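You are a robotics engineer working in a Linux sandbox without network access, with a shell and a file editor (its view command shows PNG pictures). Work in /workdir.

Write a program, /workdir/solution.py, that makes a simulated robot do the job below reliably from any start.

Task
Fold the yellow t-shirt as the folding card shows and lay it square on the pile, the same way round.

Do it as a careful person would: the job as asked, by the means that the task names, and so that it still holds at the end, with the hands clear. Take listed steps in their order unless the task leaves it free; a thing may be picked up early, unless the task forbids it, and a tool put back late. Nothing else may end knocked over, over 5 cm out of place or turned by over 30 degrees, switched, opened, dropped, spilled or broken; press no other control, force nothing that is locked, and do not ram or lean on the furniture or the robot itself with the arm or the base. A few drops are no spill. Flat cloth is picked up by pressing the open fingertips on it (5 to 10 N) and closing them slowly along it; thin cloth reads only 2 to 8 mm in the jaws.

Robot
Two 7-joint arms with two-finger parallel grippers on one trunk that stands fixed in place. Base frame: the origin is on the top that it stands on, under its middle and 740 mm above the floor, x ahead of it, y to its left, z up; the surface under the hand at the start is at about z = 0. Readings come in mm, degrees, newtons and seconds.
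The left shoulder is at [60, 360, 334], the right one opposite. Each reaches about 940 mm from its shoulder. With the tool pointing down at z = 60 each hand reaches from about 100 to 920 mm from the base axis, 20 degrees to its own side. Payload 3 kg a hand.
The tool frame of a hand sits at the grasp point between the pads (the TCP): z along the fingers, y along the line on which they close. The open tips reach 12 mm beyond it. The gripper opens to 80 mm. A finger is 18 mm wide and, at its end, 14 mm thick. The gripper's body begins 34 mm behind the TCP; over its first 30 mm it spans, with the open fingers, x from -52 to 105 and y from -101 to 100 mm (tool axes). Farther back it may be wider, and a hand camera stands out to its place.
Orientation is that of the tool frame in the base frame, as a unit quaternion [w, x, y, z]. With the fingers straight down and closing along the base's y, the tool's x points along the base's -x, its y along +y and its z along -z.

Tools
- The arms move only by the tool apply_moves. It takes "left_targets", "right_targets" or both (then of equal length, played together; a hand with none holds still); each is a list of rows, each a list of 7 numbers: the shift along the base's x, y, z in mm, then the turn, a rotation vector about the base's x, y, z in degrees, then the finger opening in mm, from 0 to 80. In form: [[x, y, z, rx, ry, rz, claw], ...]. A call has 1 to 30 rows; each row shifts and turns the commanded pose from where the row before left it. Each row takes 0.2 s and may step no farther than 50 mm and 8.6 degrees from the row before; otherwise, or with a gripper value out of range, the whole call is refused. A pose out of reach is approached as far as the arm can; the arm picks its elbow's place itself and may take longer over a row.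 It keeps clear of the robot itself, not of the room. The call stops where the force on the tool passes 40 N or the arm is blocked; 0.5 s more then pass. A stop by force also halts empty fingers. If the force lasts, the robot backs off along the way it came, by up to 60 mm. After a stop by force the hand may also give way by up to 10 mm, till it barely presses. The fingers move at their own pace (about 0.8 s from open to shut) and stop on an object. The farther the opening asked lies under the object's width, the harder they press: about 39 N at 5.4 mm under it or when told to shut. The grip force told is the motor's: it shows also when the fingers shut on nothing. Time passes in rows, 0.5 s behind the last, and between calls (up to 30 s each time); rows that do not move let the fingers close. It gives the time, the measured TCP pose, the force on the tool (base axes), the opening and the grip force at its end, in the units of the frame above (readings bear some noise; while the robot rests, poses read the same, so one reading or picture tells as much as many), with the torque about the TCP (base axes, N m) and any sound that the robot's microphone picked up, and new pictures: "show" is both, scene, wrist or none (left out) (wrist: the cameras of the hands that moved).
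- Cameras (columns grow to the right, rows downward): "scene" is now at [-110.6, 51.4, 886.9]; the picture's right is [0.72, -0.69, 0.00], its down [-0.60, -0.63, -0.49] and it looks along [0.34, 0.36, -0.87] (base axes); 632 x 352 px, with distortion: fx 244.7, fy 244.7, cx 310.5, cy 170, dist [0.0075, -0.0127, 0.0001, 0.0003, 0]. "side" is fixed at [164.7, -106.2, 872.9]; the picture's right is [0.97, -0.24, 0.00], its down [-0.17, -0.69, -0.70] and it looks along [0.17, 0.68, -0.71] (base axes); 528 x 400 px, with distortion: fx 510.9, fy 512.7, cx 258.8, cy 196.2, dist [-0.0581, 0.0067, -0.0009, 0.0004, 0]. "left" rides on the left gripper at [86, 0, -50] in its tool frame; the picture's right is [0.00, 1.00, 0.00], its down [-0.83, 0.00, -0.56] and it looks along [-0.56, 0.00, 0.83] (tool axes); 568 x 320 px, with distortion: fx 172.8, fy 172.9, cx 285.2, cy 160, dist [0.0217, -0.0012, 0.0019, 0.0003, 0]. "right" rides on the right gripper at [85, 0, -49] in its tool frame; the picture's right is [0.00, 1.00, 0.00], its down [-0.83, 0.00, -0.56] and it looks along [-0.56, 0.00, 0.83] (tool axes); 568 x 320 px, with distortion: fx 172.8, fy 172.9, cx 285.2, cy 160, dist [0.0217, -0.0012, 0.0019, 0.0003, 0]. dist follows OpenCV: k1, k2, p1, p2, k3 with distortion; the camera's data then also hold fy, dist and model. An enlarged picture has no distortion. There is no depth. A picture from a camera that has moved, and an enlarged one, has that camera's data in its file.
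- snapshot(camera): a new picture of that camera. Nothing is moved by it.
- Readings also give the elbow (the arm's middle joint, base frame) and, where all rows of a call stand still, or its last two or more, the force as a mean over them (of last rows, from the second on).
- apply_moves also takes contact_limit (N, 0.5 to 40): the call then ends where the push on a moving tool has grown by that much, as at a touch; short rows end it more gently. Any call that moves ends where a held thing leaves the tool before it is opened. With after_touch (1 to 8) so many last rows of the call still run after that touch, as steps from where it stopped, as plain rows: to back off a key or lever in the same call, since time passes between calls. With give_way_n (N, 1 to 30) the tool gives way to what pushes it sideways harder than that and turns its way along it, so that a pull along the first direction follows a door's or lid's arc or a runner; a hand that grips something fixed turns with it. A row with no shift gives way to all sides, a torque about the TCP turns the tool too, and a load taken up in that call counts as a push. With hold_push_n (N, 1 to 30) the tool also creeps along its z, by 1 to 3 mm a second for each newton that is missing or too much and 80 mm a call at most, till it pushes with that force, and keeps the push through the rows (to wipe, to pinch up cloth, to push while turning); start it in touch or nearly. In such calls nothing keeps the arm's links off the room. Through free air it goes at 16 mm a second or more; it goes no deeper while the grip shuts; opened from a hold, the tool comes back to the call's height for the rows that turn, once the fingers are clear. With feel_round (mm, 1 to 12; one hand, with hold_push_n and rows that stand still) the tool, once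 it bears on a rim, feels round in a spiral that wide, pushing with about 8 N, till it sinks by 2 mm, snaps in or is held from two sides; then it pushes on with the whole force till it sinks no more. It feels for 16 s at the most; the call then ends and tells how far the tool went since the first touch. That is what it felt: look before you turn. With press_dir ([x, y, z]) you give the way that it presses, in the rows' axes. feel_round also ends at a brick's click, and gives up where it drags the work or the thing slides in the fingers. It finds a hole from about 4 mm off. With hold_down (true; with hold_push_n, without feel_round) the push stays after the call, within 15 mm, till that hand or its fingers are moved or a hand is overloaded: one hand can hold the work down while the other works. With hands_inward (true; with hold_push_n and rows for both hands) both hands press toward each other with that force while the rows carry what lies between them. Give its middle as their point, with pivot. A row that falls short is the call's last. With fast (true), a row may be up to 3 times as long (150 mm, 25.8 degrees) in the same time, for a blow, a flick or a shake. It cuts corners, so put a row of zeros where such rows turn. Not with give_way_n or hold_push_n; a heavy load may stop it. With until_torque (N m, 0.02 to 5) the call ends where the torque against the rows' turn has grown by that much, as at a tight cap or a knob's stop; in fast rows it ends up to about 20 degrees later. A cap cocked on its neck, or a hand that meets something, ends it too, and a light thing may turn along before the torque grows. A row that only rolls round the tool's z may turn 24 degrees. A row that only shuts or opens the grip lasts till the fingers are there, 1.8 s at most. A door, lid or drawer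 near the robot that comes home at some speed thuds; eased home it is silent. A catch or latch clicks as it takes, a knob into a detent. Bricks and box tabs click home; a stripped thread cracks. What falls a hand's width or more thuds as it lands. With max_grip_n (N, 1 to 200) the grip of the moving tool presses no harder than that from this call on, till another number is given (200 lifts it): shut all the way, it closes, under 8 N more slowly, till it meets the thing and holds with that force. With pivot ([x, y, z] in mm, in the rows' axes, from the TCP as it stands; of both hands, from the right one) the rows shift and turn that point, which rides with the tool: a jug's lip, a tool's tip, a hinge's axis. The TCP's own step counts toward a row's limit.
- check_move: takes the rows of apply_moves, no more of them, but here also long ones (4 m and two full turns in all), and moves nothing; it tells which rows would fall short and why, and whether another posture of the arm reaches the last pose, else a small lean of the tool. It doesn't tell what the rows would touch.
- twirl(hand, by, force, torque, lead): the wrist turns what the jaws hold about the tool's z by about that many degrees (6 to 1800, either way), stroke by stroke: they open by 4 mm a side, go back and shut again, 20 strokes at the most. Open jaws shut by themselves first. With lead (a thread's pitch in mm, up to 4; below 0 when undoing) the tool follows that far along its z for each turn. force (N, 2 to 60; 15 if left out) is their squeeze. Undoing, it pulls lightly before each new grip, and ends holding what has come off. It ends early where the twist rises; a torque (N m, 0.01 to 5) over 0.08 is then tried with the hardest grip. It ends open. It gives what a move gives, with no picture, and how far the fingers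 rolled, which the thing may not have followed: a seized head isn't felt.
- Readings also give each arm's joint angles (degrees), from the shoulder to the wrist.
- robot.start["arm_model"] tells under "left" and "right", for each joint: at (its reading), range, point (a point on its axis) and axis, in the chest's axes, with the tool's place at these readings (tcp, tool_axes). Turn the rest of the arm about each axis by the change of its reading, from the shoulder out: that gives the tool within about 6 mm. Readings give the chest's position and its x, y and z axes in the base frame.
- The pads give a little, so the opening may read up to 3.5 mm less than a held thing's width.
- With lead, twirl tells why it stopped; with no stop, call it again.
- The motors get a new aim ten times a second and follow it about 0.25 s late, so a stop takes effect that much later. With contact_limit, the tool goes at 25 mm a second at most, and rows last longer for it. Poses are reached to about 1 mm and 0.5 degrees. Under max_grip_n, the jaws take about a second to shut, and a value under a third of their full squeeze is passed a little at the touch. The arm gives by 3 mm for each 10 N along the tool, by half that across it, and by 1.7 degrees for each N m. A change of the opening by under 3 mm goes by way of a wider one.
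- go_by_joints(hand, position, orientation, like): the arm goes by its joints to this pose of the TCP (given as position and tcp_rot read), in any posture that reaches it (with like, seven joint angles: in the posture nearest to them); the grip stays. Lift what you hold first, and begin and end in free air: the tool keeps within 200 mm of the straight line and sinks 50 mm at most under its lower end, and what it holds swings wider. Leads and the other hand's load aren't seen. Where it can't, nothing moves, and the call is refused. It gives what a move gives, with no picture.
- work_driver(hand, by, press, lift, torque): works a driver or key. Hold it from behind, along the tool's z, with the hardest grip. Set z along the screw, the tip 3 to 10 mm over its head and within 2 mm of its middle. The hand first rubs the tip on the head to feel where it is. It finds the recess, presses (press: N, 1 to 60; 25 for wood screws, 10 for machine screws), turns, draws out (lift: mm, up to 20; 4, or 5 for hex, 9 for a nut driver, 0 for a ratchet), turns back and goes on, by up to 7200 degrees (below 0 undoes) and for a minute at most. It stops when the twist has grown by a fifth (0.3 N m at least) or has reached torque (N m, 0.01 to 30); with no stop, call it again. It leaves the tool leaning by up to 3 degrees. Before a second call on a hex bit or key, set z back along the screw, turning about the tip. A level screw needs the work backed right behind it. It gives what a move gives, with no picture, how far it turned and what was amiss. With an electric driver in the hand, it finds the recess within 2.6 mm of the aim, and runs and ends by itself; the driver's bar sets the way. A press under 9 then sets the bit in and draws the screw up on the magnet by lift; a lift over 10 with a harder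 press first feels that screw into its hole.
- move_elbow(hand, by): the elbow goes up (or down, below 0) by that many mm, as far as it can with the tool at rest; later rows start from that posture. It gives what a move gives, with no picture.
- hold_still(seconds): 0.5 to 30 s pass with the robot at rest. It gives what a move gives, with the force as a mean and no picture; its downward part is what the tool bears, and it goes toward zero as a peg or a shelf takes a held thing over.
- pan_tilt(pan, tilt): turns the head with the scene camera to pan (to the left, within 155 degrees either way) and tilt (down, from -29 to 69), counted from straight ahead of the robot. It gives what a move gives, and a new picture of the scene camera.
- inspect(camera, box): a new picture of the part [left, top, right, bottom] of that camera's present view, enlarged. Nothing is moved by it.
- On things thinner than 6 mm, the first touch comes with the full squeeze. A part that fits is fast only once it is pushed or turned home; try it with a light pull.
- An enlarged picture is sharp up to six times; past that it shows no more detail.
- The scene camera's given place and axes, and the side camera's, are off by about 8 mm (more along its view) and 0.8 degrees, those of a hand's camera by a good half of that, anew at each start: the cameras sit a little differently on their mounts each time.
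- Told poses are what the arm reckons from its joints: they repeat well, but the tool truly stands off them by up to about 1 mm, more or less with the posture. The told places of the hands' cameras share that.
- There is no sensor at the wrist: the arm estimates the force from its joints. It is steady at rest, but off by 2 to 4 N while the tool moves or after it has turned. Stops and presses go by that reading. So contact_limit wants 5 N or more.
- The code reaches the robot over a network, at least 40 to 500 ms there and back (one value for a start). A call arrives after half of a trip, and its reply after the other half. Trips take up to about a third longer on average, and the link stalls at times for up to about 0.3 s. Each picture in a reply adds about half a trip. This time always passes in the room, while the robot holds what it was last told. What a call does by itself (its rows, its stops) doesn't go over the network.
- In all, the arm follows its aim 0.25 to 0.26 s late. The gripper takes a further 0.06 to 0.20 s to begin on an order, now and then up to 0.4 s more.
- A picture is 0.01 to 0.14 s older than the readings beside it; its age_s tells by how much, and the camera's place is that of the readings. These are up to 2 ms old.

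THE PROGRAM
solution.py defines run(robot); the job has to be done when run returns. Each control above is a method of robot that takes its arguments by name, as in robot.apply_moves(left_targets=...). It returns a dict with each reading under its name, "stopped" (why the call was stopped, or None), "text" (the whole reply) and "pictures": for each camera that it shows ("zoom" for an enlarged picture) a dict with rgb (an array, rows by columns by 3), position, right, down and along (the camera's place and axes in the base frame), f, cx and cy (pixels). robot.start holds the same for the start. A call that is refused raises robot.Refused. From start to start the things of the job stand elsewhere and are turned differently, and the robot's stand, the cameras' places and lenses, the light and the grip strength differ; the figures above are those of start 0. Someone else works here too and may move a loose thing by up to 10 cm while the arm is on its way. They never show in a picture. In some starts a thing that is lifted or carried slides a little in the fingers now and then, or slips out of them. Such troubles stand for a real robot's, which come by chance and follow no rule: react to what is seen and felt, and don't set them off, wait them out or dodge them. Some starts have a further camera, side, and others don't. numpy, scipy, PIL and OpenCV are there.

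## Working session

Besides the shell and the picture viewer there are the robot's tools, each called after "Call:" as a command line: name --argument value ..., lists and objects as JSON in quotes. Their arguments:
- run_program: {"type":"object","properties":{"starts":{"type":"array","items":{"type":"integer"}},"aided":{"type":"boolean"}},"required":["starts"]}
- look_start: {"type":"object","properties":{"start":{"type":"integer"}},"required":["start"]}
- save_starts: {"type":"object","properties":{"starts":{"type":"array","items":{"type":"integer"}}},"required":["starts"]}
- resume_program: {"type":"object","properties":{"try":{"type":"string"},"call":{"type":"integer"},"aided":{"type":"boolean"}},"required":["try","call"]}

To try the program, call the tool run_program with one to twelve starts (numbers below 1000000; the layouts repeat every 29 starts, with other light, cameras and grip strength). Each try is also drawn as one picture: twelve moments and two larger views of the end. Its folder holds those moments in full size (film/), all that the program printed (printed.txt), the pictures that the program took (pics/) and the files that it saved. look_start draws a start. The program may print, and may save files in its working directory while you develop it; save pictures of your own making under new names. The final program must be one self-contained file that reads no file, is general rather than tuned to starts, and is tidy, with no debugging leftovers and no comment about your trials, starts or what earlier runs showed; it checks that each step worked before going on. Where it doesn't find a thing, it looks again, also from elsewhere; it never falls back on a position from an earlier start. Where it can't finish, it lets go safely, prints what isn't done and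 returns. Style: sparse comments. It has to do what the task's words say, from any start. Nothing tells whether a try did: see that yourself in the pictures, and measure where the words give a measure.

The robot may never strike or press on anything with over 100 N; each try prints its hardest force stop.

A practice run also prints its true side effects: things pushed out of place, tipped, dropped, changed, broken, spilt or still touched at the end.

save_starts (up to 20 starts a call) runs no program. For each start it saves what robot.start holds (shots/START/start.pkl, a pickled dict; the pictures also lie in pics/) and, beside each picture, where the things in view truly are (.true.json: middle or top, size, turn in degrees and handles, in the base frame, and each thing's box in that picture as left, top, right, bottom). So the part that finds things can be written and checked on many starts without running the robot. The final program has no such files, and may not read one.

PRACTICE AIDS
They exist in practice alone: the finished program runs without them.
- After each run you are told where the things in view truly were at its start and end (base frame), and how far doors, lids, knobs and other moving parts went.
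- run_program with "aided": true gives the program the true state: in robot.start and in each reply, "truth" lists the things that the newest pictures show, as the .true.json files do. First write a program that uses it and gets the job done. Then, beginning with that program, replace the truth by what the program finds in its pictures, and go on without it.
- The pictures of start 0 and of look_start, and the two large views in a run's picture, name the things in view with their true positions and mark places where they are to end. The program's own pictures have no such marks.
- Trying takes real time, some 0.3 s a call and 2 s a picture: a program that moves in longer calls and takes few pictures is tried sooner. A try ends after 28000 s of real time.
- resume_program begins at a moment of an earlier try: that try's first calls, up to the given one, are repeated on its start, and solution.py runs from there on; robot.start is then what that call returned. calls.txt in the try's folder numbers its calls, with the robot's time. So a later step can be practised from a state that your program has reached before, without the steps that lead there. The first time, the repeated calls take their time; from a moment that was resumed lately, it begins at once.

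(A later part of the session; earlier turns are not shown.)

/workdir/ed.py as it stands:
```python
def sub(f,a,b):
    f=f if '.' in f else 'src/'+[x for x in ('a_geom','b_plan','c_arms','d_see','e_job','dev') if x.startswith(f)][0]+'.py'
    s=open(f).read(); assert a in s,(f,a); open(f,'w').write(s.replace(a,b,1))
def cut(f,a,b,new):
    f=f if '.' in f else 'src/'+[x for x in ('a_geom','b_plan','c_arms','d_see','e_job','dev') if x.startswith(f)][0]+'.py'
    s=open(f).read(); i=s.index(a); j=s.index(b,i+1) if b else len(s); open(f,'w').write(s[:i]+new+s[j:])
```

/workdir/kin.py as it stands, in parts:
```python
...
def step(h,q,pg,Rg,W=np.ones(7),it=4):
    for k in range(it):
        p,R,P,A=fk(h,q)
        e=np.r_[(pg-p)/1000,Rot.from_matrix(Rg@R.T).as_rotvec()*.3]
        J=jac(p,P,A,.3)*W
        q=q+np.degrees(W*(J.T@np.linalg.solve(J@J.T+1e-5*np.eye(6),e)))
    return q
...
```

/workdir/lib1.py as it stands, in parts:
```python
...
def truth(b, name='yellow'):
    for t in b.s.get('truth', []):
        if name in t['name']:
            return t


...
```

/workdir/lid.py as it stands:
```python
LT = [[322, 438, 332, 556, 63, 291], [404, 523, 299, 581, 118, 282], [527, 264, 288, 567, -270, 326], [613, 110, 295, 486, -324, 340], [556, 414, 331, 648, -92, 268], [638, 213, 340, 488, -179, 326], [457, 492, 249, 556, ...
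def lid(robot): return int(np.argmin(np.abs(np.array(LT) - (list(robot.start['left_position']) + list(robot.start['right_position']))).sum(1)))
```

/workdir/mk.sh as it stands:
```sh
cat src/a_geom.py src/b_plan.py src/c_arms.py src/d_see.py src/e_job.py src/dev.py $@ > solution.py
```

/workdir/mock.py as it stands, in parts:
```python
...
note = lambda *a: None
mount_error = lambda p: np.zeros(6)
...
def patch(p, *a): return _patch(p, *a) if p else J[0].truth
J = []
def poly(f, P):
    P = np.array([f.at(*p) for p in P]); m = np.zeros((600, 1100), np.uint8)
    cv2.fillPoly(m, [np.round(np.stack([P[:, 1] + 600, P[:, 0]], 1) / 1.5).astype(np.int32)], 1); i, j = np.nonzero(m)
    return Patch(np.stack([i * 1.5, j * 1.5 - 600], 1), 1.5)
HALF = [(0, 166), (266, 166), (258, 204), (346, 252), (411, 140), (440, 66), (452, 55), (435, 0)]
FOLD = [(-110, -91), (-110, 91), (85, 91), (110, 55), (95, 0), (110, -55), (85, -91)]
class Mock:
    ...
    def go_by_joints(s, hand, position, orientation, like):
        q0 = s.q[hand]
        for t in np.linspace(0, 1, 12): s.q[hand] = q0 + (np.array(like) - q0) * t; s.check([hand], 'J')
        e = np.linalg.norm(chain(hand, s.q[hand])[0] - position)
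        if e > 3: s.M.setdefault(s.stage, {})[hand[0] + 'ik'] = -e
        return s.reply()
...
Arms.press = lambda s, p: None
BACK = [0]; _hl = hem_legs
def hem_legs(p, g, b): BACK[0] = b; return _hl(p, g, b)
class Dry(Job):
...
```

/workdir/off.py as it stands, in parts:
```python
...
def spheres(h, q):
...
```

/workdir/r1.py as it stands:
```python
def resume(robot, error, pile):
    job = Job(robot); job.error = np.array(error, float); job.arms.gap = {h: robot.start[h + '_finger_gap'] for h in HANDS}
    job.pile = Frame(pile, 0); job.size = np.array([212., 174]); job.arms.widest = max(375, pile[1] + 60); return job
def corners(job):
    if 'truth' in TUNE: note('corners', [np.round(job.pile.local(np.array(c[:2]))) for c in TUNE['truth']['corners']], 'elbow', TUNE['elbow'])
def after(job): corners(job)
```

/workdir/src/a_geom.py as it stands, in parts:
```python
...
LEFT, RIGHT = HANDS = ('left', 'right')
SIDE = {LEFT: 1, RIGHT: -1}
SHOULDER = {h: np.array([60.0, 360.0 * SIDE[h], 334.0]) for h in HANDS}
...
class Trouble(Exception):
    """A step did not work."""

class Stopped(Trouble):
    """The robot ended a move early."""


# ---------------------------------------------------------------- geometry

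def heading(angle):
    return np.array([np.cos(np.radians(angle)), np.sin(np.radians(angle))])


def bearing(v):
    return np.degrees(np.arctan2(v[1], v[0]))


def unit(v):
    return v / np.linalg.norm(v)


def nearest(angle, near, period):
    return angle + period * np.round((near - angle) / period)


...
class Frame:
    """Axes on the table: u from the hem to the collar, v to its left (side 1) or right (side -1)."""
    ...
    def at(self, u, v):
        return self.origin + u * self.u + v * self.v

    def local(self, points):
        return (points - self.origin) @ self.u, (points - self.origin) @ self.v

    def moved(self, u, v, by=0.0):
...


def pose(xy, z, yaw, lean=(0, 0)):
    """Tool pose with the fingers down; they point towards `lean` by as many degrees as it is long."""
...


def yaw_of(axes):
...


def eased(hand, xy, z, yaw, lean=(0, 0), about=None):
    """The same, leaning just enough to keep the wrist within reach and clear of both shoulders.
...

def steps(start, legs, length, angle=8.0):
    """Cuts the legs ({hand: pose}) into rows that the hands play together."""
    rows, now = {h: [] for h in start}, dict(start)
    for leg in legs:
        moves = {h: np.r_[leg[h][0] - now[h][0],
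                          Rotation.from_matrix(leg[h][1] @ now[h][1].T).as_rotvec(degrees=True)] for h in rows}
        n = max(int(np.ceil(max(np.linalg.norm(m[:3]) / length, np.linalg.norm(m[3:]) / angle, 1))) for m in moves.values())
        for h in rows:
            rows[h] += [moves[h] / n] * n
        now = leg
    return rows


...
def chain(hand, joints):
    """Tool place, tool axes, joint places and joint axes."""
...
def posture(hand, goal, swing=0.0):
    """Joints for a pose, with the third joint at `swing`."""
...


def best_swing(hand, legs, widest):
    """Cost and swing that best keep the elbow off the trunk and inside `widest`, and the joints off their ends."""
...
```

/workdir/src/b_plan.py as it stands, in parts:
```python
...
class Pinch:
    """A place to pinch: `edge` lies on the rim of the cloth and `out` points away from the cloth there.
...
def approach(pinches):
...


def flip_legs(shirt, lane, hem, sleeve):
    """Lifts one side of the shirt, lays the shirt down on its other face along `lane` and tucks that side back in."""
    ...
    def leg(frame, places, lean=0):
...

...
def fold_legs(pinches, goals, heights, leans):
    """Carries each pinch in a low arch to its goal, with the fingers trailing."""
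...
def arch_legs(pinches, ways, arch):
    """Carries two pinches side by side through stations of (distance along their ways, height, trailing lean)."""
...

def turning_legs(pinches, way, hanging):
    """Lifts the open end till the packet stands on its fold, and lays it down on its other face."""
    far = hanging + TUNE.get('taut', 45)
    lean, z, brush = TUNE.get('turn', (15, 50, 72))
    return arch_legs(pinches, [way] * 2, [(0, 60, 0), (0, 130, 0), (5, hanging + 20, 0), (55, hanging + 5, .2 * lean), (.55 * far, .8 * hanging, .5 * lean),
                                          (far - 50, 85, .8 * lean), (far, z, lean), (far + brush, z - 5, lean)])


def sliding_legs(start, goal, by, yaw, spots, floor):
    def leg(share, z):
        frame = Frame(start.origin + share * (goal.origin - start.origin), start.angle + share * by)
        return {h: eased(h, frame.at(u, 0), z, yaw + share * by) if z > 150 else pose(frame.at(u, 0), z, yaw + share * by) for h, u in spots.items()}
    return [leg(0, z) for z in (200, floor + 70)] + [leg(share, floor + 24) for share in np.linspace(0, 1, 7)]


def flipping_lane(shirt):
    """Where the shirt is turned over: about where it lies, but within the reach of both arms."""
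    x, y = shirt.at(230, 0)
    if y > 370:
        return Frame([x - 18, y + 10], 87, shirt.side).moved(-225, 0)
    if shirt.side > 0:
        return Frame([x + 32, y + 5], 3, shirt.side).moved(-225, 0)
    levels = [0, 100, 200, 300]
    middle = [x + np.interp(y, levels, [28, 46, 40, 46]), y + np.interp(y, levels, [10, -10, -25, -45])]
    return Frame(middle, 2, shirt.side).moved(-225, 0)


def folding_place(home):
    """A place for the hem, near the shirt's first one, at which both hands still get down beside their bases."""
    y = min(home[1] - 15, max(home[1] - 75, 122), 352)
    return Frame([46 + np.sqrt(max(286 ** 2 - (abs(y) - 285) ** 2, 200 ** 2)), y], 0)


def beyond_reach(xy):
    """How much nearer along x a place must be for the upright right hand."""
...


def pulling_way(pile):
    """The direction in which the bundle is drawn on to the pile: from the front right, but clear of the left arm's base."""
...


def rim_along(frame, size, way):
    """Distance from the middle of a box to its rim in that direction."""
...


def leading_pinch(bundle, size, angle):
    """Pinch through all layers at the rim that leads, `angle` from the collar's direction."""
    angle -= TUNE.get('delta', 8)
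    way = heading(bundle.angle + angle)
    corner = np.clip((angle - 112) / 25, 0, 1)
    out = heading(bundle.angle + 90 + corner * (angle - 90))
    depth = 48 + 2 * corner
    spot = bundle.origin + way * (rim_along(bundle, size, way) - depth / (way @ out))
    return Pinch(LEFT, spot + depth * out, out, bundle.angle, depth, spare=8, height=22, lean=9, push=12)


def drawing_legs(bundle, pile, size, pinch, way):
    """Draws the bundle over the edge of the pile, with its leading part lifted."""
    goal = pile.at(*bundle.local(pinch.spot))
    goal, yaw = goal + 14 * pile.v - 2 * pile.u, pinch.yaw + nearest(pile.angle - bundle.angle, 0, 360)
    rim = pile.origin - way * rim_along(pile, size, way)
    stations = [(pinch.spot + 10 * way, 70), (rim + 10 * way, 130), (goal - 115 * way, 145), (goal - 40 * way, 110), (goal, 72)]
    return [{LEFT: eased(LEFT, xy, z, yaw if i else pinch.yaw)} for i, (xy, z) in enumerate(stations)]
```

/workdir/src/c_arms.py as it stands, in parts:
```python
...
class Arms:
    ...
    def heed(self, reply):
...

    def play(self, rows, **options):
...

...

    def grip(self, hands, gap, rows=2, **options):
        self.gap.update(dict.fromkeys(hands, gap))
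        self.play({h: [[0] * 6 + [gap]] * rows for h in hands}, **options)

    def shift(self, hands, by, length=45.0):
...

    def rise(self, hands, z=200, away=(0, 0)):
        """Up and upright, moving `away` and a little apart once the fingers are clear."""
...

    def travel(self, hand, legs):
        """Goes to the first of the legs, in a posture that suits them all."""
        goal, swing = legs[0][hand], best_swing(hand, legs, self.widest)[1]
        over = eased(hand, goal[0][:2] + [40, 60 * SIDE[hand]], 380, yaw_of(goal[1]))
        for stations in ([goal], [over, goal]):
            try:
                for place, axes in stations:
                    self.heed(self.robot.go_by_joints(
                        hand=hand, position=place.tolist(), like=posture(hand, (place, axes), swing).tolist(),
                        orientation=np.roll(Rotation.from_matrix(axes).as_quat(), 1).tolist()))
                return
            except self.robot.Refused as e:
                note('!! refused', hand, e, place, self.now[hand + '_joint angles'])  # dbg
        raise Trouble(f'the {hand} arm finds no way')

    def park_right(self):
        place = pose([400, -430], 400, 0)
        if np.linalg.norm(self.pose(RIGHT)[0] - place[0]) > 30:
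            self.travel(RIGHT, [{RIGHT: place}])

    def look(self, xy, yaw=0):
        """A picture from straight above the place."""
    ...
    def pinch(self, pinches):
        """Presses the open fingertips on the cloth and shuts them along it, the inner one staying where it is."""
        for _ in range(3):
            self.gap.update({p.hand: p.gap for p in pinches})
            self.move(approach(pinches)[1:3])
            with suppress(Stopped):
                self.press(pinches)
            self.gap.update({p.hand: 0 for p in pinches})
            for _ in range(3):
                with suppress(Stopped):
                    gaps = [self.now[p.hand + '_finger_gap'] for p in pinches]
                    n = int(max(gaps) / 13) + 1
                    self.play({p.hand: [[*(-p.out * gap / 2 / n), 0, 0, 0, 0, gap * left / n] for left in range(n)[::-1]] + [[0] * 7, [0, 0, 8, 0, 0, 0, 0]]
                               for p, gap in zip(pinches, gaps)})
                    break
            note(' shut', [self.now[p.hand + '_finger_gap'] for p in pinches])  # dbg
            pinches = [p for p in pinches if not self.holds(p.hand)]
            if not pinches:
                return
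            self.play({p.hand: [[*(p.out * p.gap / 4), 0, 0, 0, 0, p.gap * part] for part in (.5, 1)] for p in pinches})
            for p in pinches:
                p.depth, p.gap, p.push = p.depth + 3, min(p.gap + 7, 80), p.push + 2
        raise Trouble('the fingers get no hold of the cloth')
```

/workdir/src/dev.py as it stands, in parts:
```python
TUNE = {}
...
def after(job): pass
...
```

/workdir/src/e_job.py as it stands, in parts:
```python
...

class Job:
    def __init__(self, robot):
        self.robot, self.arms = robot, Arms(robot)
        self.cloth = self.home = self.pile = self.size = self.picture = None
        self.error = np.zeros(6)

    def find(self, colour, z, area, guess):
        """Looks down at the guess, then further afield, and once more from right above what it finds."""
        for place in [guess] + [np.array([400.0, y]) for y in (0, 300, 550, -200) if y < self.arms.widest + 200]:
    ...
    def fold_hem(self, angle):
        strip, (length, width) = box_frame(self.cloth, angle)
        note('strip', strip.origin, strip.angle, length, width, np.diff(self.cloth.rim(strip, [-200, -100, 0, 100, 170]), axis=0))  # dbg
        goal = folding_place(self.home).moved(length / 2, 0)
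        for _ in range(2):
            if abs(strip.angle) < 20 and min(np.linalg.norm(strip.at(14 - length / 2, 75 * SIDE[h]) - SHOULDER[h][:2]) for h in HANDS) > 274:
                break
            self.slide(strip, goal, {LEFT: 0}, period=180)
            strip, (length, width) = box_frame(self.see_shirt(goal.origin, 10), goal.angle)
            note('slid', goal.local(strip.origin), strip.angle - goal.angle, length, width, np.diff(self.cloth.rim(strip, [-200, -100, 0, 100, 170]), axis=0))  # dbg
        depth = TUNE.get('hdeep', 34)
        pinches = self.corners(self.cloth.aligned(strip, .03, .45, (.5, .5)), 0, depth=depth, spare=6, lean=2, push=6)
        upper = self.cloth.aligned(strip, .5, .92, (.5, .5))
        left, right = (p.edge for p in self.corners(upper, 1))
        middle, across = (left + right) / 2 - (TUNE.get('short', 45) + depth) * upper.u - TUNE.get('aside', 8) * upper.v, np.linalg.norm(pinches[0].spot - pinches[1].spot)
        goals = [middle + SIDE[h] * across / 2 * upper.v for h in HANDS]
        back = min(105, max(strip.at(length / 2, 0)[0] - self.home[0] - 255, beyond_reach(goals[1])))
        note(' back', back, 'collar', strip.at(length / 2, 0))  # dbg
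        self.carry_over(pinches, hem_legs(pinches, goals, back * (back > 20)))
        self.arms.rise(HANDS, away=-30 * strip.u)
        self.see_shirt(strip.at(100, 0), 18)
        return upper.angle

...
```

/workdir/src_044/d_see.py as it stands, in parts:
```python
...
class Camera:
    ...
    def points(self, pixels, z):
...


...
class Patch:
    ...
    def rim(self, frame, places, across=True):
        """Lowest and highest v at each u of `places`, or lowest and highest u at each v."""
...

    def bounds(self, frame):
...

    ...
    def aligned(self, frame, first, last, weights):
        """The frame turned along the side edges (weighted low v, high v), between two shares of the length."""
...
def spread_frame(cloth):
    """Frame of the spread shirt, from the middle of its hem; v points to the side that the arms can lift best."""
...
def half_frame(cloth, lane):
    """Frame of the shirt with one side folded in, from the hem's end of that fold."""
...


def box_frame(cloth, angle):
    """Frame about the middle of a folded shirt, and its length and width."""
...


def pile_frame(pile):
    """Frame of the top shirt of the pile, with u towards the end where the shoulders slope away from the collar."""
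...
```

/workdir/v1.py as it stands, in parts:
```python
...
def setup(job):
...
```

View /workdir/pics/s.png

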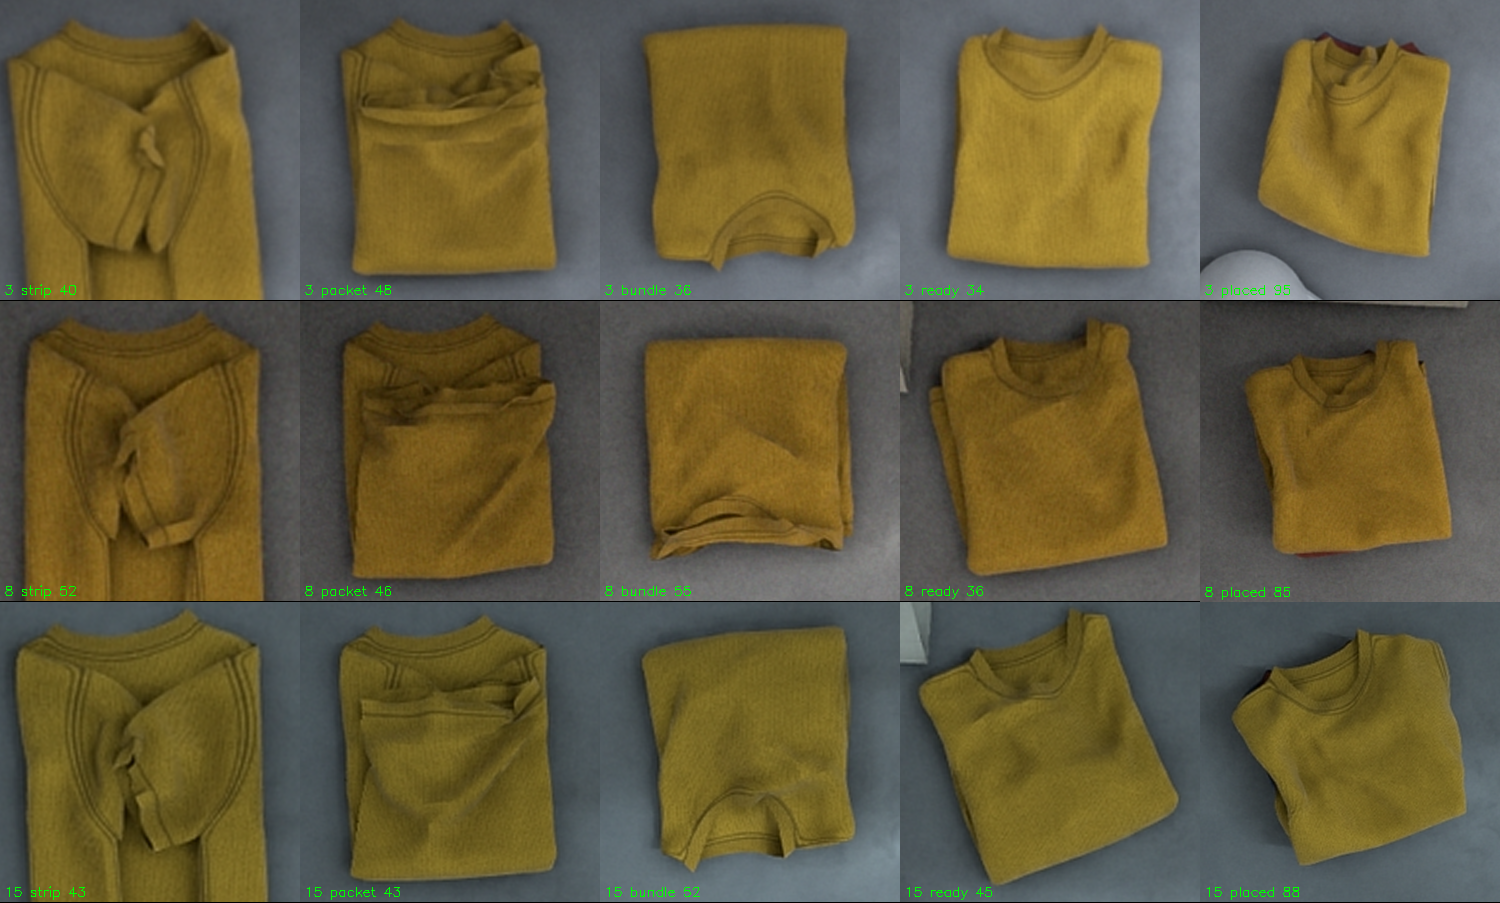

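```bash
cd /workdir; cp -r src src_052; cat > e19.py <<'E'
from ed import *
sub('a', '''class Stopped(Trouble):
    """The robot ended a move early."""
''', '''class Stopped(Trouble):
    """The robot ended a move early."""


class NoHold(Trouble):
    """The fingers missed the cloth or lost it."""
''')
cut('b', 'def hem_legs', 'def turning_legs', '''def hem_legs(pinches, goals, back, slack):
    """Draws the shirt `back` along the table by its hem, and carries the hem over to the goals."""
    far = np.mean([np.linalg.norm(goal - p.spot) for p, goal in zip(pinches, goals)])
    start = slack + 8 if back else 0
    arch = [(12 - start, 55, 0), (70 - start, 115, 2), (.47 * far, .5 * far, 5), (far - 100, 125, 9), (far - 50, 88, 13), (far, 50, 15), (far + 45, 45, 15)]
    return arch_legs(pinches, [(goal - p.spot) / far for p, goal in zip(pinches, goals)],
                     [(0, 40, 0)] * (back > 0) + [(along - back, z, lean) for along, z, lean in arch])


''')
cut('b', 'def turning_legs', 'def flipping_lane', '''def turning_legs(pinches, way, hanging):
    """Lifts the open end till the packet stands on its fold, and lays it down on its other face."""
    far = hanging + 45
    return arch_legs(pinches, [way] * 2, [(0, 60, 0), (0, 130, 0), (5, hanging + 20, 0), (55, hanging + 5, 3), (.55 * far, .8 * hanging, 8),
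                                          (far - 50, 85, 12), (far, 50, 15), (far + 72, 45, 15)])


def sliding_legs(start, goal, by, yaw, floor):
    pressed = [pose(start + share * (goal - start), floor + 24, yaw + share * by) for share in np.linspace(0, 1, 7)]
    return [{LEFT: station} for station in [eased(LEFT, start, 200, yaw), pose(start, floor + 70, yaw)] + pressed]


''')
sub('b', "    goal, yaw = goal + 14 * pile.v - 2 * pile.u, pinch.yaw", "    goal, yaw = goal + 14 * pile.v + (4 + 14 * way @ pile.u) * pile.u, pinch.yaw")
sub('b', "TUNE.get('delta', 8)", "8")
cut('c', '    def travel', '    def park_right', '''    def travel(self, hand, legs, swing=None):
        """Goes to the first of the legs, in a posture that suits them all."""
        goal, swing = legs[0][hand], best_swing(hand, legs, self.widest)[1] if swing is None else swing
        if drawn_in(hand, self.pose(hand)):
            self.move([{hand: drawn_in(hand, self.pose(hand))}], within=60)
        end = drawn_in(hand, goal) or goal
        for stations in ([end], [eased(hand, end[0][:2] + [40, 60 * SIDE[hand]], 380, yaw_of(end[1])), end]):
            with suppress(self.robot.Refused):
                for place, axes in stations:
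                    self.heed(self.robot.go_by_joints(
                        hand=hand, position=place.tolist(), like=posture(hand, (place, axes), swing).tolist(),
                        orientation=np.roll(Rotation.from_matrix(axes).as_quat(), 1).tolist()))
                if end is not goal:
                    self.move([{hand: goal}])
                return
            note('!! refused', hand, place, self.now[hand + '_joint angles'])  # dbg
        raise Trouble(f'the {hand} arm finds no way')

''')
sub('a', 'def steps(', '''def drawn_in(hand, goal):
    """For a pose of the stretched arm, a nearer and higher one from which it can swing without sweeping wide."""
    out = goal[0][:2] - SHOULDER[hand][:2]
    if np.linalg.norm(out) > 690:
        return eased(hand, SHOULDER[hand][:2] + 610 * unit(out), max(goal[0][2], 330), yaw_of(goal[1]))
    return None


def steps(''')
sub('c', "raise Trouble('the fingers get no hold of the cloth')", "raise NoHold('the fingers get no hold of the cloth')")
sub('c', '''    def grip(self, hands, gap, rows=2, **options):''', '''    def carry(self, legs, length):
        """Moves with cloth in the fingers. If one hand loses it, the other lays it back."""
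        start = {h: self.pose(h) for h in legs[0]}
        try:
            self.move(legs, length)
        finally:
            if not all(map(self.holds, start)):
                done = int(np.argmin([sum(np.linalg.norm(leg[h][0] - self.pose(h)[0]) for h in start) for leg in legs]))
                note('!! slipped at', done, [self.now[h + '_finger_gap'] for h in start])  # dbg
                if any(map(self.holds, start)):
                    self.move(legs[:done][::-1] + [start], length)
                raise NoHold('the cloth slipped out of the fingers')

    def grip(self, hands, gap, rows=2, **options):''')
sub('c', '''    def travel(self''', '''    def release(self):
        """Opens both hands and lifts them clear, whatever has gone before."""
        for move in (lambda: self.grip(HANDS, 80, 4), lambda: self.shift(HANDS, [0, 0, 50]), lambda: self.rise(HANDS, 260)):
            with suppress(Trouble, self.robot.Refused):
                move()

    def travel(self''')
cut('e', 'class Job', None, '''def expect(what, found, wanted, within):
    if np.any(np.abs(np.subtract(found, wanted)) > within):
        raise Trouble(f'{what}: {np.round(found)} mm, where {np.round(wanted)} were expected')


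class Job:
    def __init__(self, robot):
        self.robot, self.arms = robot, Arms(robot)
        self.error = np.zeros(6)
        self.picture = self.cloth = self.frame = self.home = self.length = self.pile = self.size = None

    def find(self, colour, z, area, guess):
        """Looks down at the guess, then further afield, and once more from right above what it finds."""
        for place in [guess] + [np.array([400.0, y]) for y in (0, 300, 550, -200) if y < self.arms.widest + 200]:
            for _ in range(3):
                self.picture = self.arms.look(place)
                found = patch(self.picture, self.error, colour, z)
                if found.area < area / 4:
                    break
                if np.linalg.norm(found.middle - place) < 60 and found.area > area:
                    return found
                place = found.middle
        raise Trouble('the shirt is not to be seen' if colour is yellow else 'the pile is not to be seen')

    def see_shirt(self, guess, z):
        self.cloth = self.find(yellow, z, 15e3, guess)

    def see_folded(self, guess, z):
        """Finds the folded shirt near the frame `guess` and gives its length and width."""
        self.see_shirt(guess.origin, z)
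        self.frame, size = box_frame(self.cloth, guess.angle)
        return size

    def see_pile(self, guess):
        self.pile, self.size = pile_frame(self.find(red, 35, 25e3, guess))
        self.arms.widest = max(375, self.pile.origin[1] + 60)
        note('pile', self.pile.origin, self.pile.angle, self.size)  # dbg

    def take(self, pinches, legs, swing=None):
        for p in sorted(pinches, key=lambda p: p.hand):
            self.arms.travel(p.hand, approach(pinches) + legs, swing if p.hand == LEFT else None)
        self.arms.pinch(pinches)

    def let_go(self, gap, way):
        self.arms.grip(HANDS, gap)
        self.arms.shift(HANDS, way, 25)
        self.arms.rise(HANDS, away=(30, 0))

    def carry_over(self, pinches, legs, away, swing=None):
        """The fingers open before the last leg and brush the edge flat."""
        self.take(pinches, legs, swing)
        note('  j', *[np.round(self.arms.now[h + '_joint angles']) for h in HANDS] * bool(swing))  # dbg
        self.arms.carry(legs[:-1], 22)
        self.arms.grip(HANDS, 36)
        self.arms.move(legs[-1:], 14, 40)
        self.arms.rise(HANDS, away=away)

    def slide(self, goal, floor=0, period=90):
        """Turns and shifts the folded shirt with the open fingertips pressed on its middle."""
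        start = self.frame
        least = nearest(goal.angle - start.angle, 0, 360)
        azimuth = bearing((start.origin + goal.origin) / 2 - SHOULDER[LEFT][:2])
        plans = [sliding_legs(start.origin, goal.origin, 1.025 * by, nearest(start.angle, azimuth - 45 - by / 2, period) + more, floor)
                 for by in (least, least - np.copysign(360, least)) if abs(by) < 215 for more in (0, -period, period)]
        legs = min(plans, key=lambda plan: best_swing(LEFT, plan, self.arms.widest)[0])
        self.arms.travel(LEFT, legs)
        self.arms.move(legs[1:3])
        self.arms.grip([LEFT], 80, 4, hold_push_n=9)
        self.arms.play({LEFT: [[*row, 80] for row in steps(legs[2], legs[3:], 14)[LEFT]]}, hold_push_n=9)
        self.arms.shift([LEFT], [0, 0, 50])
        return self.see_folded(goal, floor + 15)

    def corners(self, frame, end, inset, **manner):
        """Pinches at the corners of the hem (end 0) or of the shoulders (end 1)."""
        way = frame.u * (2 * end - 1)
        sides = self.cloth.rim(frame, [self.cloth.bounds(frame)[0, end] - (2 * end - 1) * 45])[:, 0]
        places = sides.mean() + max(np.ptp(sides) / 2 - inset, 90 - inset) * np.array([1, -1])
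        rims = self.cloth.rim(frame, places, across=False)[end]
        return [Pinch(h, frame.at(u, v), way, frame.angle - 90 * SIDE[h], **manner) for h, u, v in zip(HANDS, rims, places)]

    def survey(self):
        def glimpse(colour, z, otherwise):
            best = max((patch(p, np.zeros(6), colour, z, 4) for p in self.robot.start['pictures'].values()), key=lambda p: p.area)
            return best.middle if best.area > 8e3 else otherwise
        self.arms.rise(HANDS, 370)
        self.see_shirt(glimpse(yellow, 2, np.array([430.0, 100])), 3)
        first, middle = self.picture, self.cloth.middle
        self.error = mount_error([first, self.arms.look(middle + [20, -40], -180), self.arms.look(middle + [-40, 140])])
        self.cloth = patch(first, self.error, yellow, 3)
        self.home = spread_frame(self.cloth).at(230, 0)
        self.see_pile(glimpse(red, 35, middle + [-130, 350]))

    def flip(self):
        shirt = spread_frame(self.cloth)
        (_, self.length), (other, span) = self.cloth.bounds(shirt)
        expect('the two sleeves reach out by', [span, -other], (span - other) / 2, 20)
        lane = flipping_lane(shirt)
        near, far = HANDS[::shirt.side]
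        across = abs(lane.angle) > 45
        up = 25 if across else np.interp(np.linalg.norm(shirt.at(18, 150) - SHOULDER[near][:2]), [265, 285], [30, 18])
        side, = self.cloth.rim(shirt, [up + 10])[1]
        top, = self.cloth.rim(shirt, [.79 * span], across=False)[1]
        note('spread', shirt.origin, shirt.angle, self.length, span, side, top, self.cloth.area)  # dbg
        hem = Pinch(near, shirt.at(up, side), shirt.v, 180 * across, lean=0, push=5)
        sleeve = Pinch(far, shirt.at(top, .79 * span), unit(shirt.u + .85 * shirt.v), 0)
        legs = flip_legs(shirt, lane, hem, sleeve)
        self.take([hem, sleeve], legs)
        self.arms.carry(legs[:4], 35)
        self.arms.carry(legs[4:], 25)
        self.let_go(50, [*(5 * lane.v), 70])
        self.see_shirt(lane.at(225, 0), 4)
        self.frame = half_frame(self.cloth, lane)
        expect('the shirt with one side in measures', self.cloth.bounds(self.frame)[:, 1], [self.length, span + self.size[1] / 2], 45)

    def fold_side(self):
        frame = half_frame(self.cloth, self.frame)
        u, v = frame.local(self.cloth.points)
        side, tip = self.cloth.rim(frame, [25])[1, 0], np.percentile(v[u > 270], 99.8)
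        note('half', frame.origin, frame.angle, u.max(), self.cloth.rim(frame, [25, 120, 220])[1], u[(u > 270) & (v > tip - 10)].mean(), tip, 'collar', np.mean(np.percentile(v[u > u.max() - 14], [0, 100])))  # dbg
        near, far = HANDS[::frame.side]
        corner = frame.at(np.percentile(u[np.abs(v - side + 20) < 20], .3) + 18, side)
        pinches = [Pinch(near, corner, frame.v, frame.angle + 180 * (abs(frame.angle) > 45), 32, lean=0, push=5),
                   Pinch(far, frame.at(u[(u > 270) & (v > tip - 10)].mean(), tip), frame.v, frame.angle, 36)]
        goals = [p.spot - 2 * (frame.local(p.spot)[1] - self.size[1] - more) * frame.v for p, more in zip(pinches, (12, 18))]
        legs = fold_legs(pinches, goals, (45, 55), (30, 40))
        self.take(pinches, legs)
        self.arms.carry(legs, 25)
        self.let_go(70, [*(-20 * frame.v), 50])
        size = self.see_folded(frame.moved(225, 90), 10)
        note('strip', self.frame.origin, self.frame.angle, size, np.diff(self.cloth.rim(self.frame, [-200, -100, 0, 100, 170]), axis=0))  # dbg
        expect('the shirt with both sides in measures', size, [self.length - 10, self.size[1] + 10], [45, 30])

    def fold_hem(self):
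        self.frame, (length, _) = box_frame(self.cloth, self.frame.angle)
        goal = folding_place(self.home).moved(length / 2, 0, -.06 * self.frame.angle)
        for _ in range(2):
            room = min(np.linalg.norm(self.frame.at(14 - length / 2, 75 * SIDE[h]) - SHOULDER[h][:2]) for h in HANDS)
            if abs(self.frame.angle) < 20 and room > 274:
                break
            length, _ = self.slide(goal, period=180)
            note('slid', goal.local(self.frame.origin), self.frame.angle, length, np.diff(self.cloth.rim(self.frame, [-200, -100, 0, 100, 170]), axis=0))  # dbg
        strip = self.frame
        pinches = self.corners(self.cloth.aligned(strip, .03, .45, (.5, .5)), 0, 18, spare=6, lean=2, push=6)
        upper = self.cloth.aligned(strip, .5, .92, (.5, .5))
        middle = np.mean([p.edge for p in self.corners(upper, 1, 18)], axis=0) - 79 * upper.u - TUNE.get('aside', 8) * upper.v
        goals = [middle + SIDE[h] * np.linalg.norm(pinches[0].spot - pinches[1].spot) / 2 * upper.v for h in HANDS]
        back = min(100, max(strip.at(length / 2, 0)[0] - self.home[0] - 255, beyond_reach(goals[1]) - 25))
        back *= back > 20
        note(' back', back, 'collar', strip.at(length / 2, 0))  # dbg
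        self.carry_over(pinches, hem_legs(pinches, goals, back, self.length - 8 - length), -30 * strip.u, -60 if back else None)
        size = self.see_folded(Frame(strip.at(100 - back, 0), upper.angle), 18)
        note('packet', self.frame.origin, self.frame.angle, size, np.diff(self.cloth.bounds(self.frame)).T)  # dbg
        expect('the shirt with its hem up measures', size, self.size + [20, 10], [45, 30])

    def turn_over(self):
        self.frame, (length, _) = box_frame(self.cloth, self.frame.angle)
        beyond = beyond_reach(self.frame.at(length / 2 - 40, -75))
        if beyond > 15:
            length, _ = self.slide(Frame(self.frame.origin - [beyond + 5, 0], 0))
            note('nearer', self.frame.origin, self.frame.angle, length)  # dbg
        packet = self.frame
        depth = np.clip(TUNE.get('deep', 54) + 1.5 * (length - 228), TUNE.get('deep', 54), 68)
        pinches = self.corners(packet, 1, TUNE.get('inset', 18), depth=depth, spare=8, height=22, lean=5, push=10)
        hanging = length / 2 + np.mean([packet.local(p.spot)[0] for p in pinches])
        self.carry_over(pinches, turning_legs(pinches, -packet.u, hanging), 60 * packet.u)
        size = self.see_folded(packet.moved(-100, 0, 180), 18)
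        note('bundle', self.frame.origin, self.frame.angle, size, np.diff(self.cloth.bounds(self.frame)).T)  # dbg
        expect('the turned shirt measures', size, self.size + [5, 10], [45, 30])

    def stack(self):
        self.frame, size = box_frame(self.cloth, self.frame.angle)
        self.see_pile(self.pile.origin)
        pile, way = self.pile, pulling_way(self.pile)
        ready = Frame(pile.origin - way * (2 * rim_along(pile, self.size, way) + 122), pile.angle)
        for _ in range(3):
            if abs(nearest(self.frame.angle - ready.angle, 0, 360)) < 5 and np.linalg.norm(self.frame.origin - ready.origin) < 30:
                break
            size = self.slide(ready)
            note('ready', ready.local(self.frame.origin), self.frame.angle - ready.angle, size, np.diff(self.cloth.bounds(self.frame)).T, 'alpha', bearing(way) - pile.angle)  # dbg
        pinch = leading_pinch(self.frame, size, bearing(way) - pile.angle)
        legs = drawing_legs(self.frame, pile, self.size, pinch, way)
        self.take([pinch], legs)
        self.arms.carry(legs, 18)
        place, axes = self.arms.pose(LEFT)
        self.arms.move([{LEFT: (np.r_[place[:2], 64], axes)}], 10)
        self.arms.gap[LEFT] = 50
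        self.arms.play({LEFT: [[*(pinch.out * 6), 0, 0, 0, 0, gap] for gap in (22, 36, 50)] + [[0] * 6 + [50]] * 2})
        self.arms.shift([LEFT], [0, 0, 40], 25)
        if TUNE.get('look'): size = self.see_folded(pile, 58); note('placed', pile.local(self.frame.origin), self.frame.angle - pile.angle, size, self.cloth.bounds(pile))  # dbg
        self.smooth(place[:2], bearing(pinch.out))
        size = self.see_folded(pile, 58)
        note('after', pile.local(self.frame.origin), self.frame.angle - pile.angle, size, self.cloth.bounds(pile))  # dbg

    def smooth(self, xy, angle):
        """Presses the fingertips on the top of the pile and spreads them across `angle`."""
        z, gap = TUNE.get('smooth', (63, 30))
        plans = [[{LEFT: eased(LEFT, xy, height, yaw)} for height in (200, 125)] + [{LEFT: eased(LEFT, xy, z, yaw, about=heading(angle + 90))}]
                 for yaw in (angle, angle + 180)]
        legs = min(plans, key=lambda plan: best_swing(LEFT, plan, self.arms.widest)[0])
        self.arms.rise([LEFT])
        self.arms.travel(LEFT, legs)
        self.arms.grip([LEFT], gap)
        self.arms.move(legs[1:], 20)
        self.arms.gap[LEFT] = 80
        self.arms.play({LEFT: [[0] * 6 + [g] for g in np.linspace(gap, 80, 6)[1:]]})
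        self.arms.move(legs[1::-1])

    def attempt(self, step):
        """Tries a step again, after a new look, as long as a lost hold leaves the shirt as it was."""
        for left in (2, 1, 0):
            try:
                return step()
            except NoHold:
                note('!! again')  # dbg
                before = self.cloth
                self.arms.release()
                self.see_shirt(before.middle, 10)
                if not left or abs(self.cloth.area / before.area - 1) > .12:
                    raise


def run(robot):
    job = Job(robot)
    setup(job)  # dbg
    steps_left = [(job.survey, 'find the shirt and the pile'), (job.flip, 'turn it face down and fold one side in'),
                  (job.fold_side, 'fold the other side in'), (job.fold_hem, 'fold the hem up'),
                  (job.turn_over, 'turn it over'), (job.stack, 'lay it square on the pile')]
    try:
        while steps_left:
            job.attempt(steps_left[0][0])
            steps_left.pop(0)
        after(job)  # dbg
    except (Trouble, robot.Refused) as trouble:
        job.arms.release()
        print(f'Not done: {"; ".join(name for _, name in steps_left)} ({trouble})')
        note('TROUBLE', trouble)  # dbg
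''')
s = open('mock.py').read()
i = s.index('BACK = [0]'); s = s[:i] + '''BACK = [0]; _hl = hem_legs; expect = lambda *a: None
def hem_legs(p, g, b, k): BACK[0] = b; return _hl(p, g, b, k)
STRIP = [(-217, -92), (-217, 92), (195, 92), (217, 55), (205, 0), (217, -55), (195, -92)]
class Dry(Job):
    def smooth(s, *a): s.robot.stage = 'smooth'; super().smooth(*a)
    def find(s, colour, z, area, guess):
        s.picture = s.arms.look(guess); W = s.robot.W
        return poly(W['pile'], FOLD) if colour is red else s.truth
    def survey(s):
        J[:] = [s]
        s.truth = poly(s.robot.W['shirt'], HALF + [(u, -v) for u, v in HALF[::-1]]); super().survey()
    def flip(s):
        s.robot.stage = 'flip'; s.f = f = flipping_lane(spread_frame(s.cloth)); s.f = f = f.moved(0, -105, 1 * f.side)
        s.truth = poly(f, [(0, 0), (0, 268), (266, 259), (258, 296), (335, 339), (411, 232), (452, 147), (435, 92), (452, 37), (430, 0)]); super().flip()
    def fold_side(s):
        s.robot.stage = 'side'; s.shape = STRIP; s.f = s.f.moved(217, 92)
        s.truth = poly(s.f, s.shape); super().fold_side()
    def slide(s, b, *f, **o):
        st = s.robot.stage; s.robot.stage += 'S'; s.f = b; s.truth = poly(b, s.shape); r = super().slide(b, *f, **o); s.robot.stage = st
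        P = s.truth.points[::20]; m = room(s.robot.W, np.c_[P, np.zeros((len(P), 2))])
        for k, v in m.items(): s.robot.M[st + 'S']['cloth' + k] = v
        return r
    def take(s, pinches, legs, *a):
        super().take(pinches, legs, *a)
        if s.robot.stage == 'hem': s.f = s.f.moved(108 - BACK[0], 0); s.shape = FOLD; s.truth = poly(s.f, FOLD)
        if s.robot.stage == 'turn': s.shape = FOLD; s.truth = poly(s.f.moved(-100, 0, 180), FOLD)
        if s.robot.stage == 'stack': s.truth = poly(s.robot.W['pile'], FOLD); s.alpha = bearing(pulling_way(s.pile)) - s.pile.angle
    def fold_hem(s): s.robot.stage = 'hem'; super().fold_hem()
    def turn_over(s): s.robot.stage = 'turn'; super().turn_over()
    def stack(s): s.robot.stage = 'stack'; super().stack()
if __name__ == '__main__':
    for n in map(int, sys.argv[1:]):
        r = Mock(n); j = Dry(r); j.survey(); j.flip(); j.fold_side(); j.fold_hem(); j.turn_over(); j.stack()
        print(n, r.W['o'], 'a', round(j.alpha), 'back', round(BACK[0]), {k: v for k, v in r.lean.items() if v > 5}, ' | '.join(st + ' ' + ' '.join(f'{k}={v:.0f}' for k, v in M.items() if v < 14) for st, M in r.M.items() if min(M.values()) < 14))
'''
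open('mock.py', 'w').write(s)
E
python e19.py; (echo 0 7 1 9 21 18 27 3 8 25 | xargs -n1 -P2 python mock.py) 2>&1 | tail -14
```

```text
TypeError: can't multiply sequence by non-int of type 'numpy.bool'
Traceback (most recent call last):
  File "/workdir/mock.py", line 82, in <module>
    r = Mock(n); j = Dry(r); j.survey(); j.flip(); j.fold_side(); j.fold_hem(); j.turn_over(); j.stack()
                                                                  ~~~~~~~~~~^^
  File "/workdir/mock.py", line 77, in fold_hem
    def fold_hem(s): s.robot.stage = 'hem'; super().fold_hem()
                                            ~~~~~~~~~~~~~~~~^^
  File "<string>", line 154, in fold_hem
  File "/workdir/mock.py", line 51, in hem_legs
    def hem_legs(p, g, b, k): BACK[0] = b; return _hl(p, g, b, k)
                                                  ~~~^^^^^^^^^^^^
  File "<string>", line 88, in hem_legs
TypeError: can't multiply sequence by non-int of type 'numpy.bool'
```

```bash
cd /workdir; python - <<'E'
from ed import *
sub('b', "[(0, 40, 0)] * (back > 0) + [", "[(0, 40, 0)] * bool(back) + [")
E
(echo 0 7 1 9 21 18 27 3 8 25 | xargs -n1 -P2 python mock.py) 2>&1 | tail -14
```

```text
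0 [  0. 450.] a 132 back 69 {'turnr': 15, 'stackl': 9} side rjointJ=-46 rjoint=-22 | hem rleaf=-22 | turn arms=5 rfan=13
7 [-50. 450.] a 132 back 95 {'turnr': 15, 'stackl': 9} flip rfan=11 | side rjointJ=-36 rleaf=8 rjoint=-12 | hemS clothfront=-18 | hem lfront=3 rleaf=-26 | turn arms=12 rfan=13 rleaf=-2
1 [  0. 300.] a 106 back 63 {'turnr': 9, 'stackl': 9} flip armsJ=13 arms=8 | side lleaf=0 rfan=2 | turn rleaf=5
21 [  0. 300.] a 140 back 63 {'turnr': 9, 'stackl': 9} flip armsJ=13 arms=8 | side lleaf=0 rfan=2 | turn rleaf=5
9 [  0. 300.] a 120 back 63 {'turnr': 9, 'stackl': 9} flip armsJ=13 arms=8 | side lleaf=0 rfan=2 | turn rleaf=5
18 [  0. 200.] a 131 back 21 {'stackl': 9} flip rpole=14 | side lleaf=6 | hem arms=1 | turn rleaf=5
27 [  0. 200.] a 137 back 0 {'stackl': 9} flip rfan=13 | side lleaf=-10 rfan=2 | hem arms=2 lfront=7 rleaf=10 rfront=7 | turn lfrontJ=4 rleaf=-5 rfront=4 lfront=4
3 [   0. -100.] a 96 back 0 {'stackl': 9} flip lwallJ=-4 lpole=-7 rcard=3 | side lwallJ=13 lpile=11 rcard=13 | hem arms=0 lfront=12 rfront=13 | turn lfront=8 rfrontJ=10 rfront=10
8 [0. 0.] a 100 back 0 {'stackl': 9} 
25 [  0. 100.] a 140 back 0 {'stackl': 9} side lleaf=1 | hem arms=-5 | stack lwall=2 | smooth lwall=4 lwallJ=5
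```

```bash
cd /workdir; python - <<'E'
from ed import *
sub('b', "122), 352)", "122), 360)")
sub('e', "-.06 * self.frame.angle", "-.05 * self.frame.angle")
sub('e', "back *= back > 20", "back *= back > 30")
sub('e', "beyond_reach(goals[1]) - 25", "beyond_reach(goals[1]) - 15")
sub('e', "min(100, max(strip", "min(105, max(strip")
sub('mock.py', "s.f = b; s.truth = poly(b, s.shape); r =", "s.f = b.moved(0, 0, 6 * (st == 'hem' and s.frame.angle > 45)); s.truth = poly(s.f, s.shape); r =")
E
(echo 0 7 | xargs -n1 -P2 python mock.py) 2>&1 | tail -14; cat > v1.py <<'E'
V = {0: 0, 7: 0, 1: 0, 21: 0, 9: 1, 15: 1, 8: 1, 2: 1, 5: 1, 10: 1, 11: 1, 13: 1}
def setup(job):
    TUNE.update([dict(), dict(aside=3, inset=24)][V[lid(job.robot)]], look=1); note('tune', V[lid(job.robot)])
E
sh mk.sh r1.py lid.py v1.py
```

```text
0 [  0. 450.] a 132 back 105 {'turnr': 9, 'stackl': 9} side rjointJ=-46 rjoint=-22 | hem rleaf=-1 | turn rbase=13
7 [-50. 450.] a 132 back 105 {'turnr': 9, 'stackl': 9} flip rfan=11 | side rjointJ=-36 rleaf=8 rjoint=-12 | hemS clothfront=-16 | hem rleaf=-20 | turn rfan=13 rleaf=12
```

```bash
cd /workdir; python - <<'E'
from ed import *
sub('b', "[(along - back, z, lean) for along, z, lean in arch])", "[(along - back, z, lean * (1 - back / 130)) for along, z, lean in arch])")
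E
(echo 0 7 | xargs -n1 -P2 python mock.py) 2>&1 | tail -14; cat > m8.py <<'E'
exec(open('mock.py').read().split("if __name__")[0])
n = int(sys.argv[1]); key = sys.argv[2]; r = Mock(n); j = Dry(r)
_c = Mock.check
def check(s, hands, kind):
    _c(s, hands, kind)
    if s.stage == sys.argv[3] and RIGHT in hands:
        Sp = spheres(RIGHT, s.q[RIGHT]); d = [room(s.W, x[None])[key] for x in Sp]
        if min(d) < 12: print(kind, chain(RIGHT, s.q[RIGHT])[0], np.round(chain(RIGHT, s.q[RIGHT])[1][:, 2] * 57), int(np.argmin(d)), Sp[np.argmin(d)], round(min(d)))
Mock.check = check
j.survey(); j.flip(); j.fold_side(); j.fold_hem(); j.turn_over()
E
python m8.py 7 leaf hem
```

```text
0 [  0. 450.] a 132 back 105 {'turnr': 9, 'stackl': 9} side rjointJ=-46 rjoint=-22 | hem rleaf=6 | turn rbase=13
7 [-50. 450.] a 132 back 105 {'turnr': 9, 'stackl': 9} flip rfan=11 | side rjointJ=-36 rleaf=8 rjoint=-12 | hemS clothfront=-16 | hem rleaf=-9 | turn rfan=13 rleaf=12
 [562. 272.  50.] [ -2.   8. -56.] 18 [566. 186. 100.  27.] 1
 [562. 272.  50.] [ -2.   8. -56.] 18 [566. 186. 100.  27.] 1
 [562. 272.  50.] [ -2.   8. -56.] 18 [566. 186. 100.  27.] 1
 [573. 272.  49.] [ -0.  10. -56.] 18 [576. 184.  96.  27.] -3
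 [585. 272.  48.] [  2.  12. -56.] 18 [586. 183.  91.  27.] -4
 [596. 272.  46.] [  3.  14. -55.] 18 [595. 181.  87.  27.] -6
 [607. 272.  45.] [  5.  16. -55.] 18 [605. 180.  83.  27.] -7
 [603. 267.  83.] [  5.  11. -56.] 18 [600. 178. 128.  27.] -9
 [598. 261. 120.] [  5.   6. -56.] 18 [594. 177. 173.  27.] -7
 [588. 249. 160.] [  3.   3. -57.] 18 [586. 168. 218.  27.] 7
```

```bash
cd /workdir; python - <<'E'
from ed import *
sub('b', "122), 360)", "122), 372)")
sub('e', "min(105, max(strip", "min(100, max(strip")
sub('b', "(far + 45, 45, 15)]", "(far + 45 - back / 6, 45, 15)]")
E
(echo 0 7 | xargs -n1 -P2 python mock.py) 2>&1 | tail -14; sh mk.sh r1.py lid.py v1.py
```

```text
0 [  0. 450.] a 132 back 100 {'turnr': 9, 'stackl': 9} side rjointJ=-46 rjoint=-22 | turn rbase=1 | stackS ljoint=-8
7 [-50. 450.] a 132 back 100 {'turnr': 9, 'stackl': 9} flip rfan=11 | side rjointJ=-36 rleaf=8 rjoint=-12 | hemS clothfront=-16 | hem rleaf=-8 | turn rfan=13 rleaf=12
```

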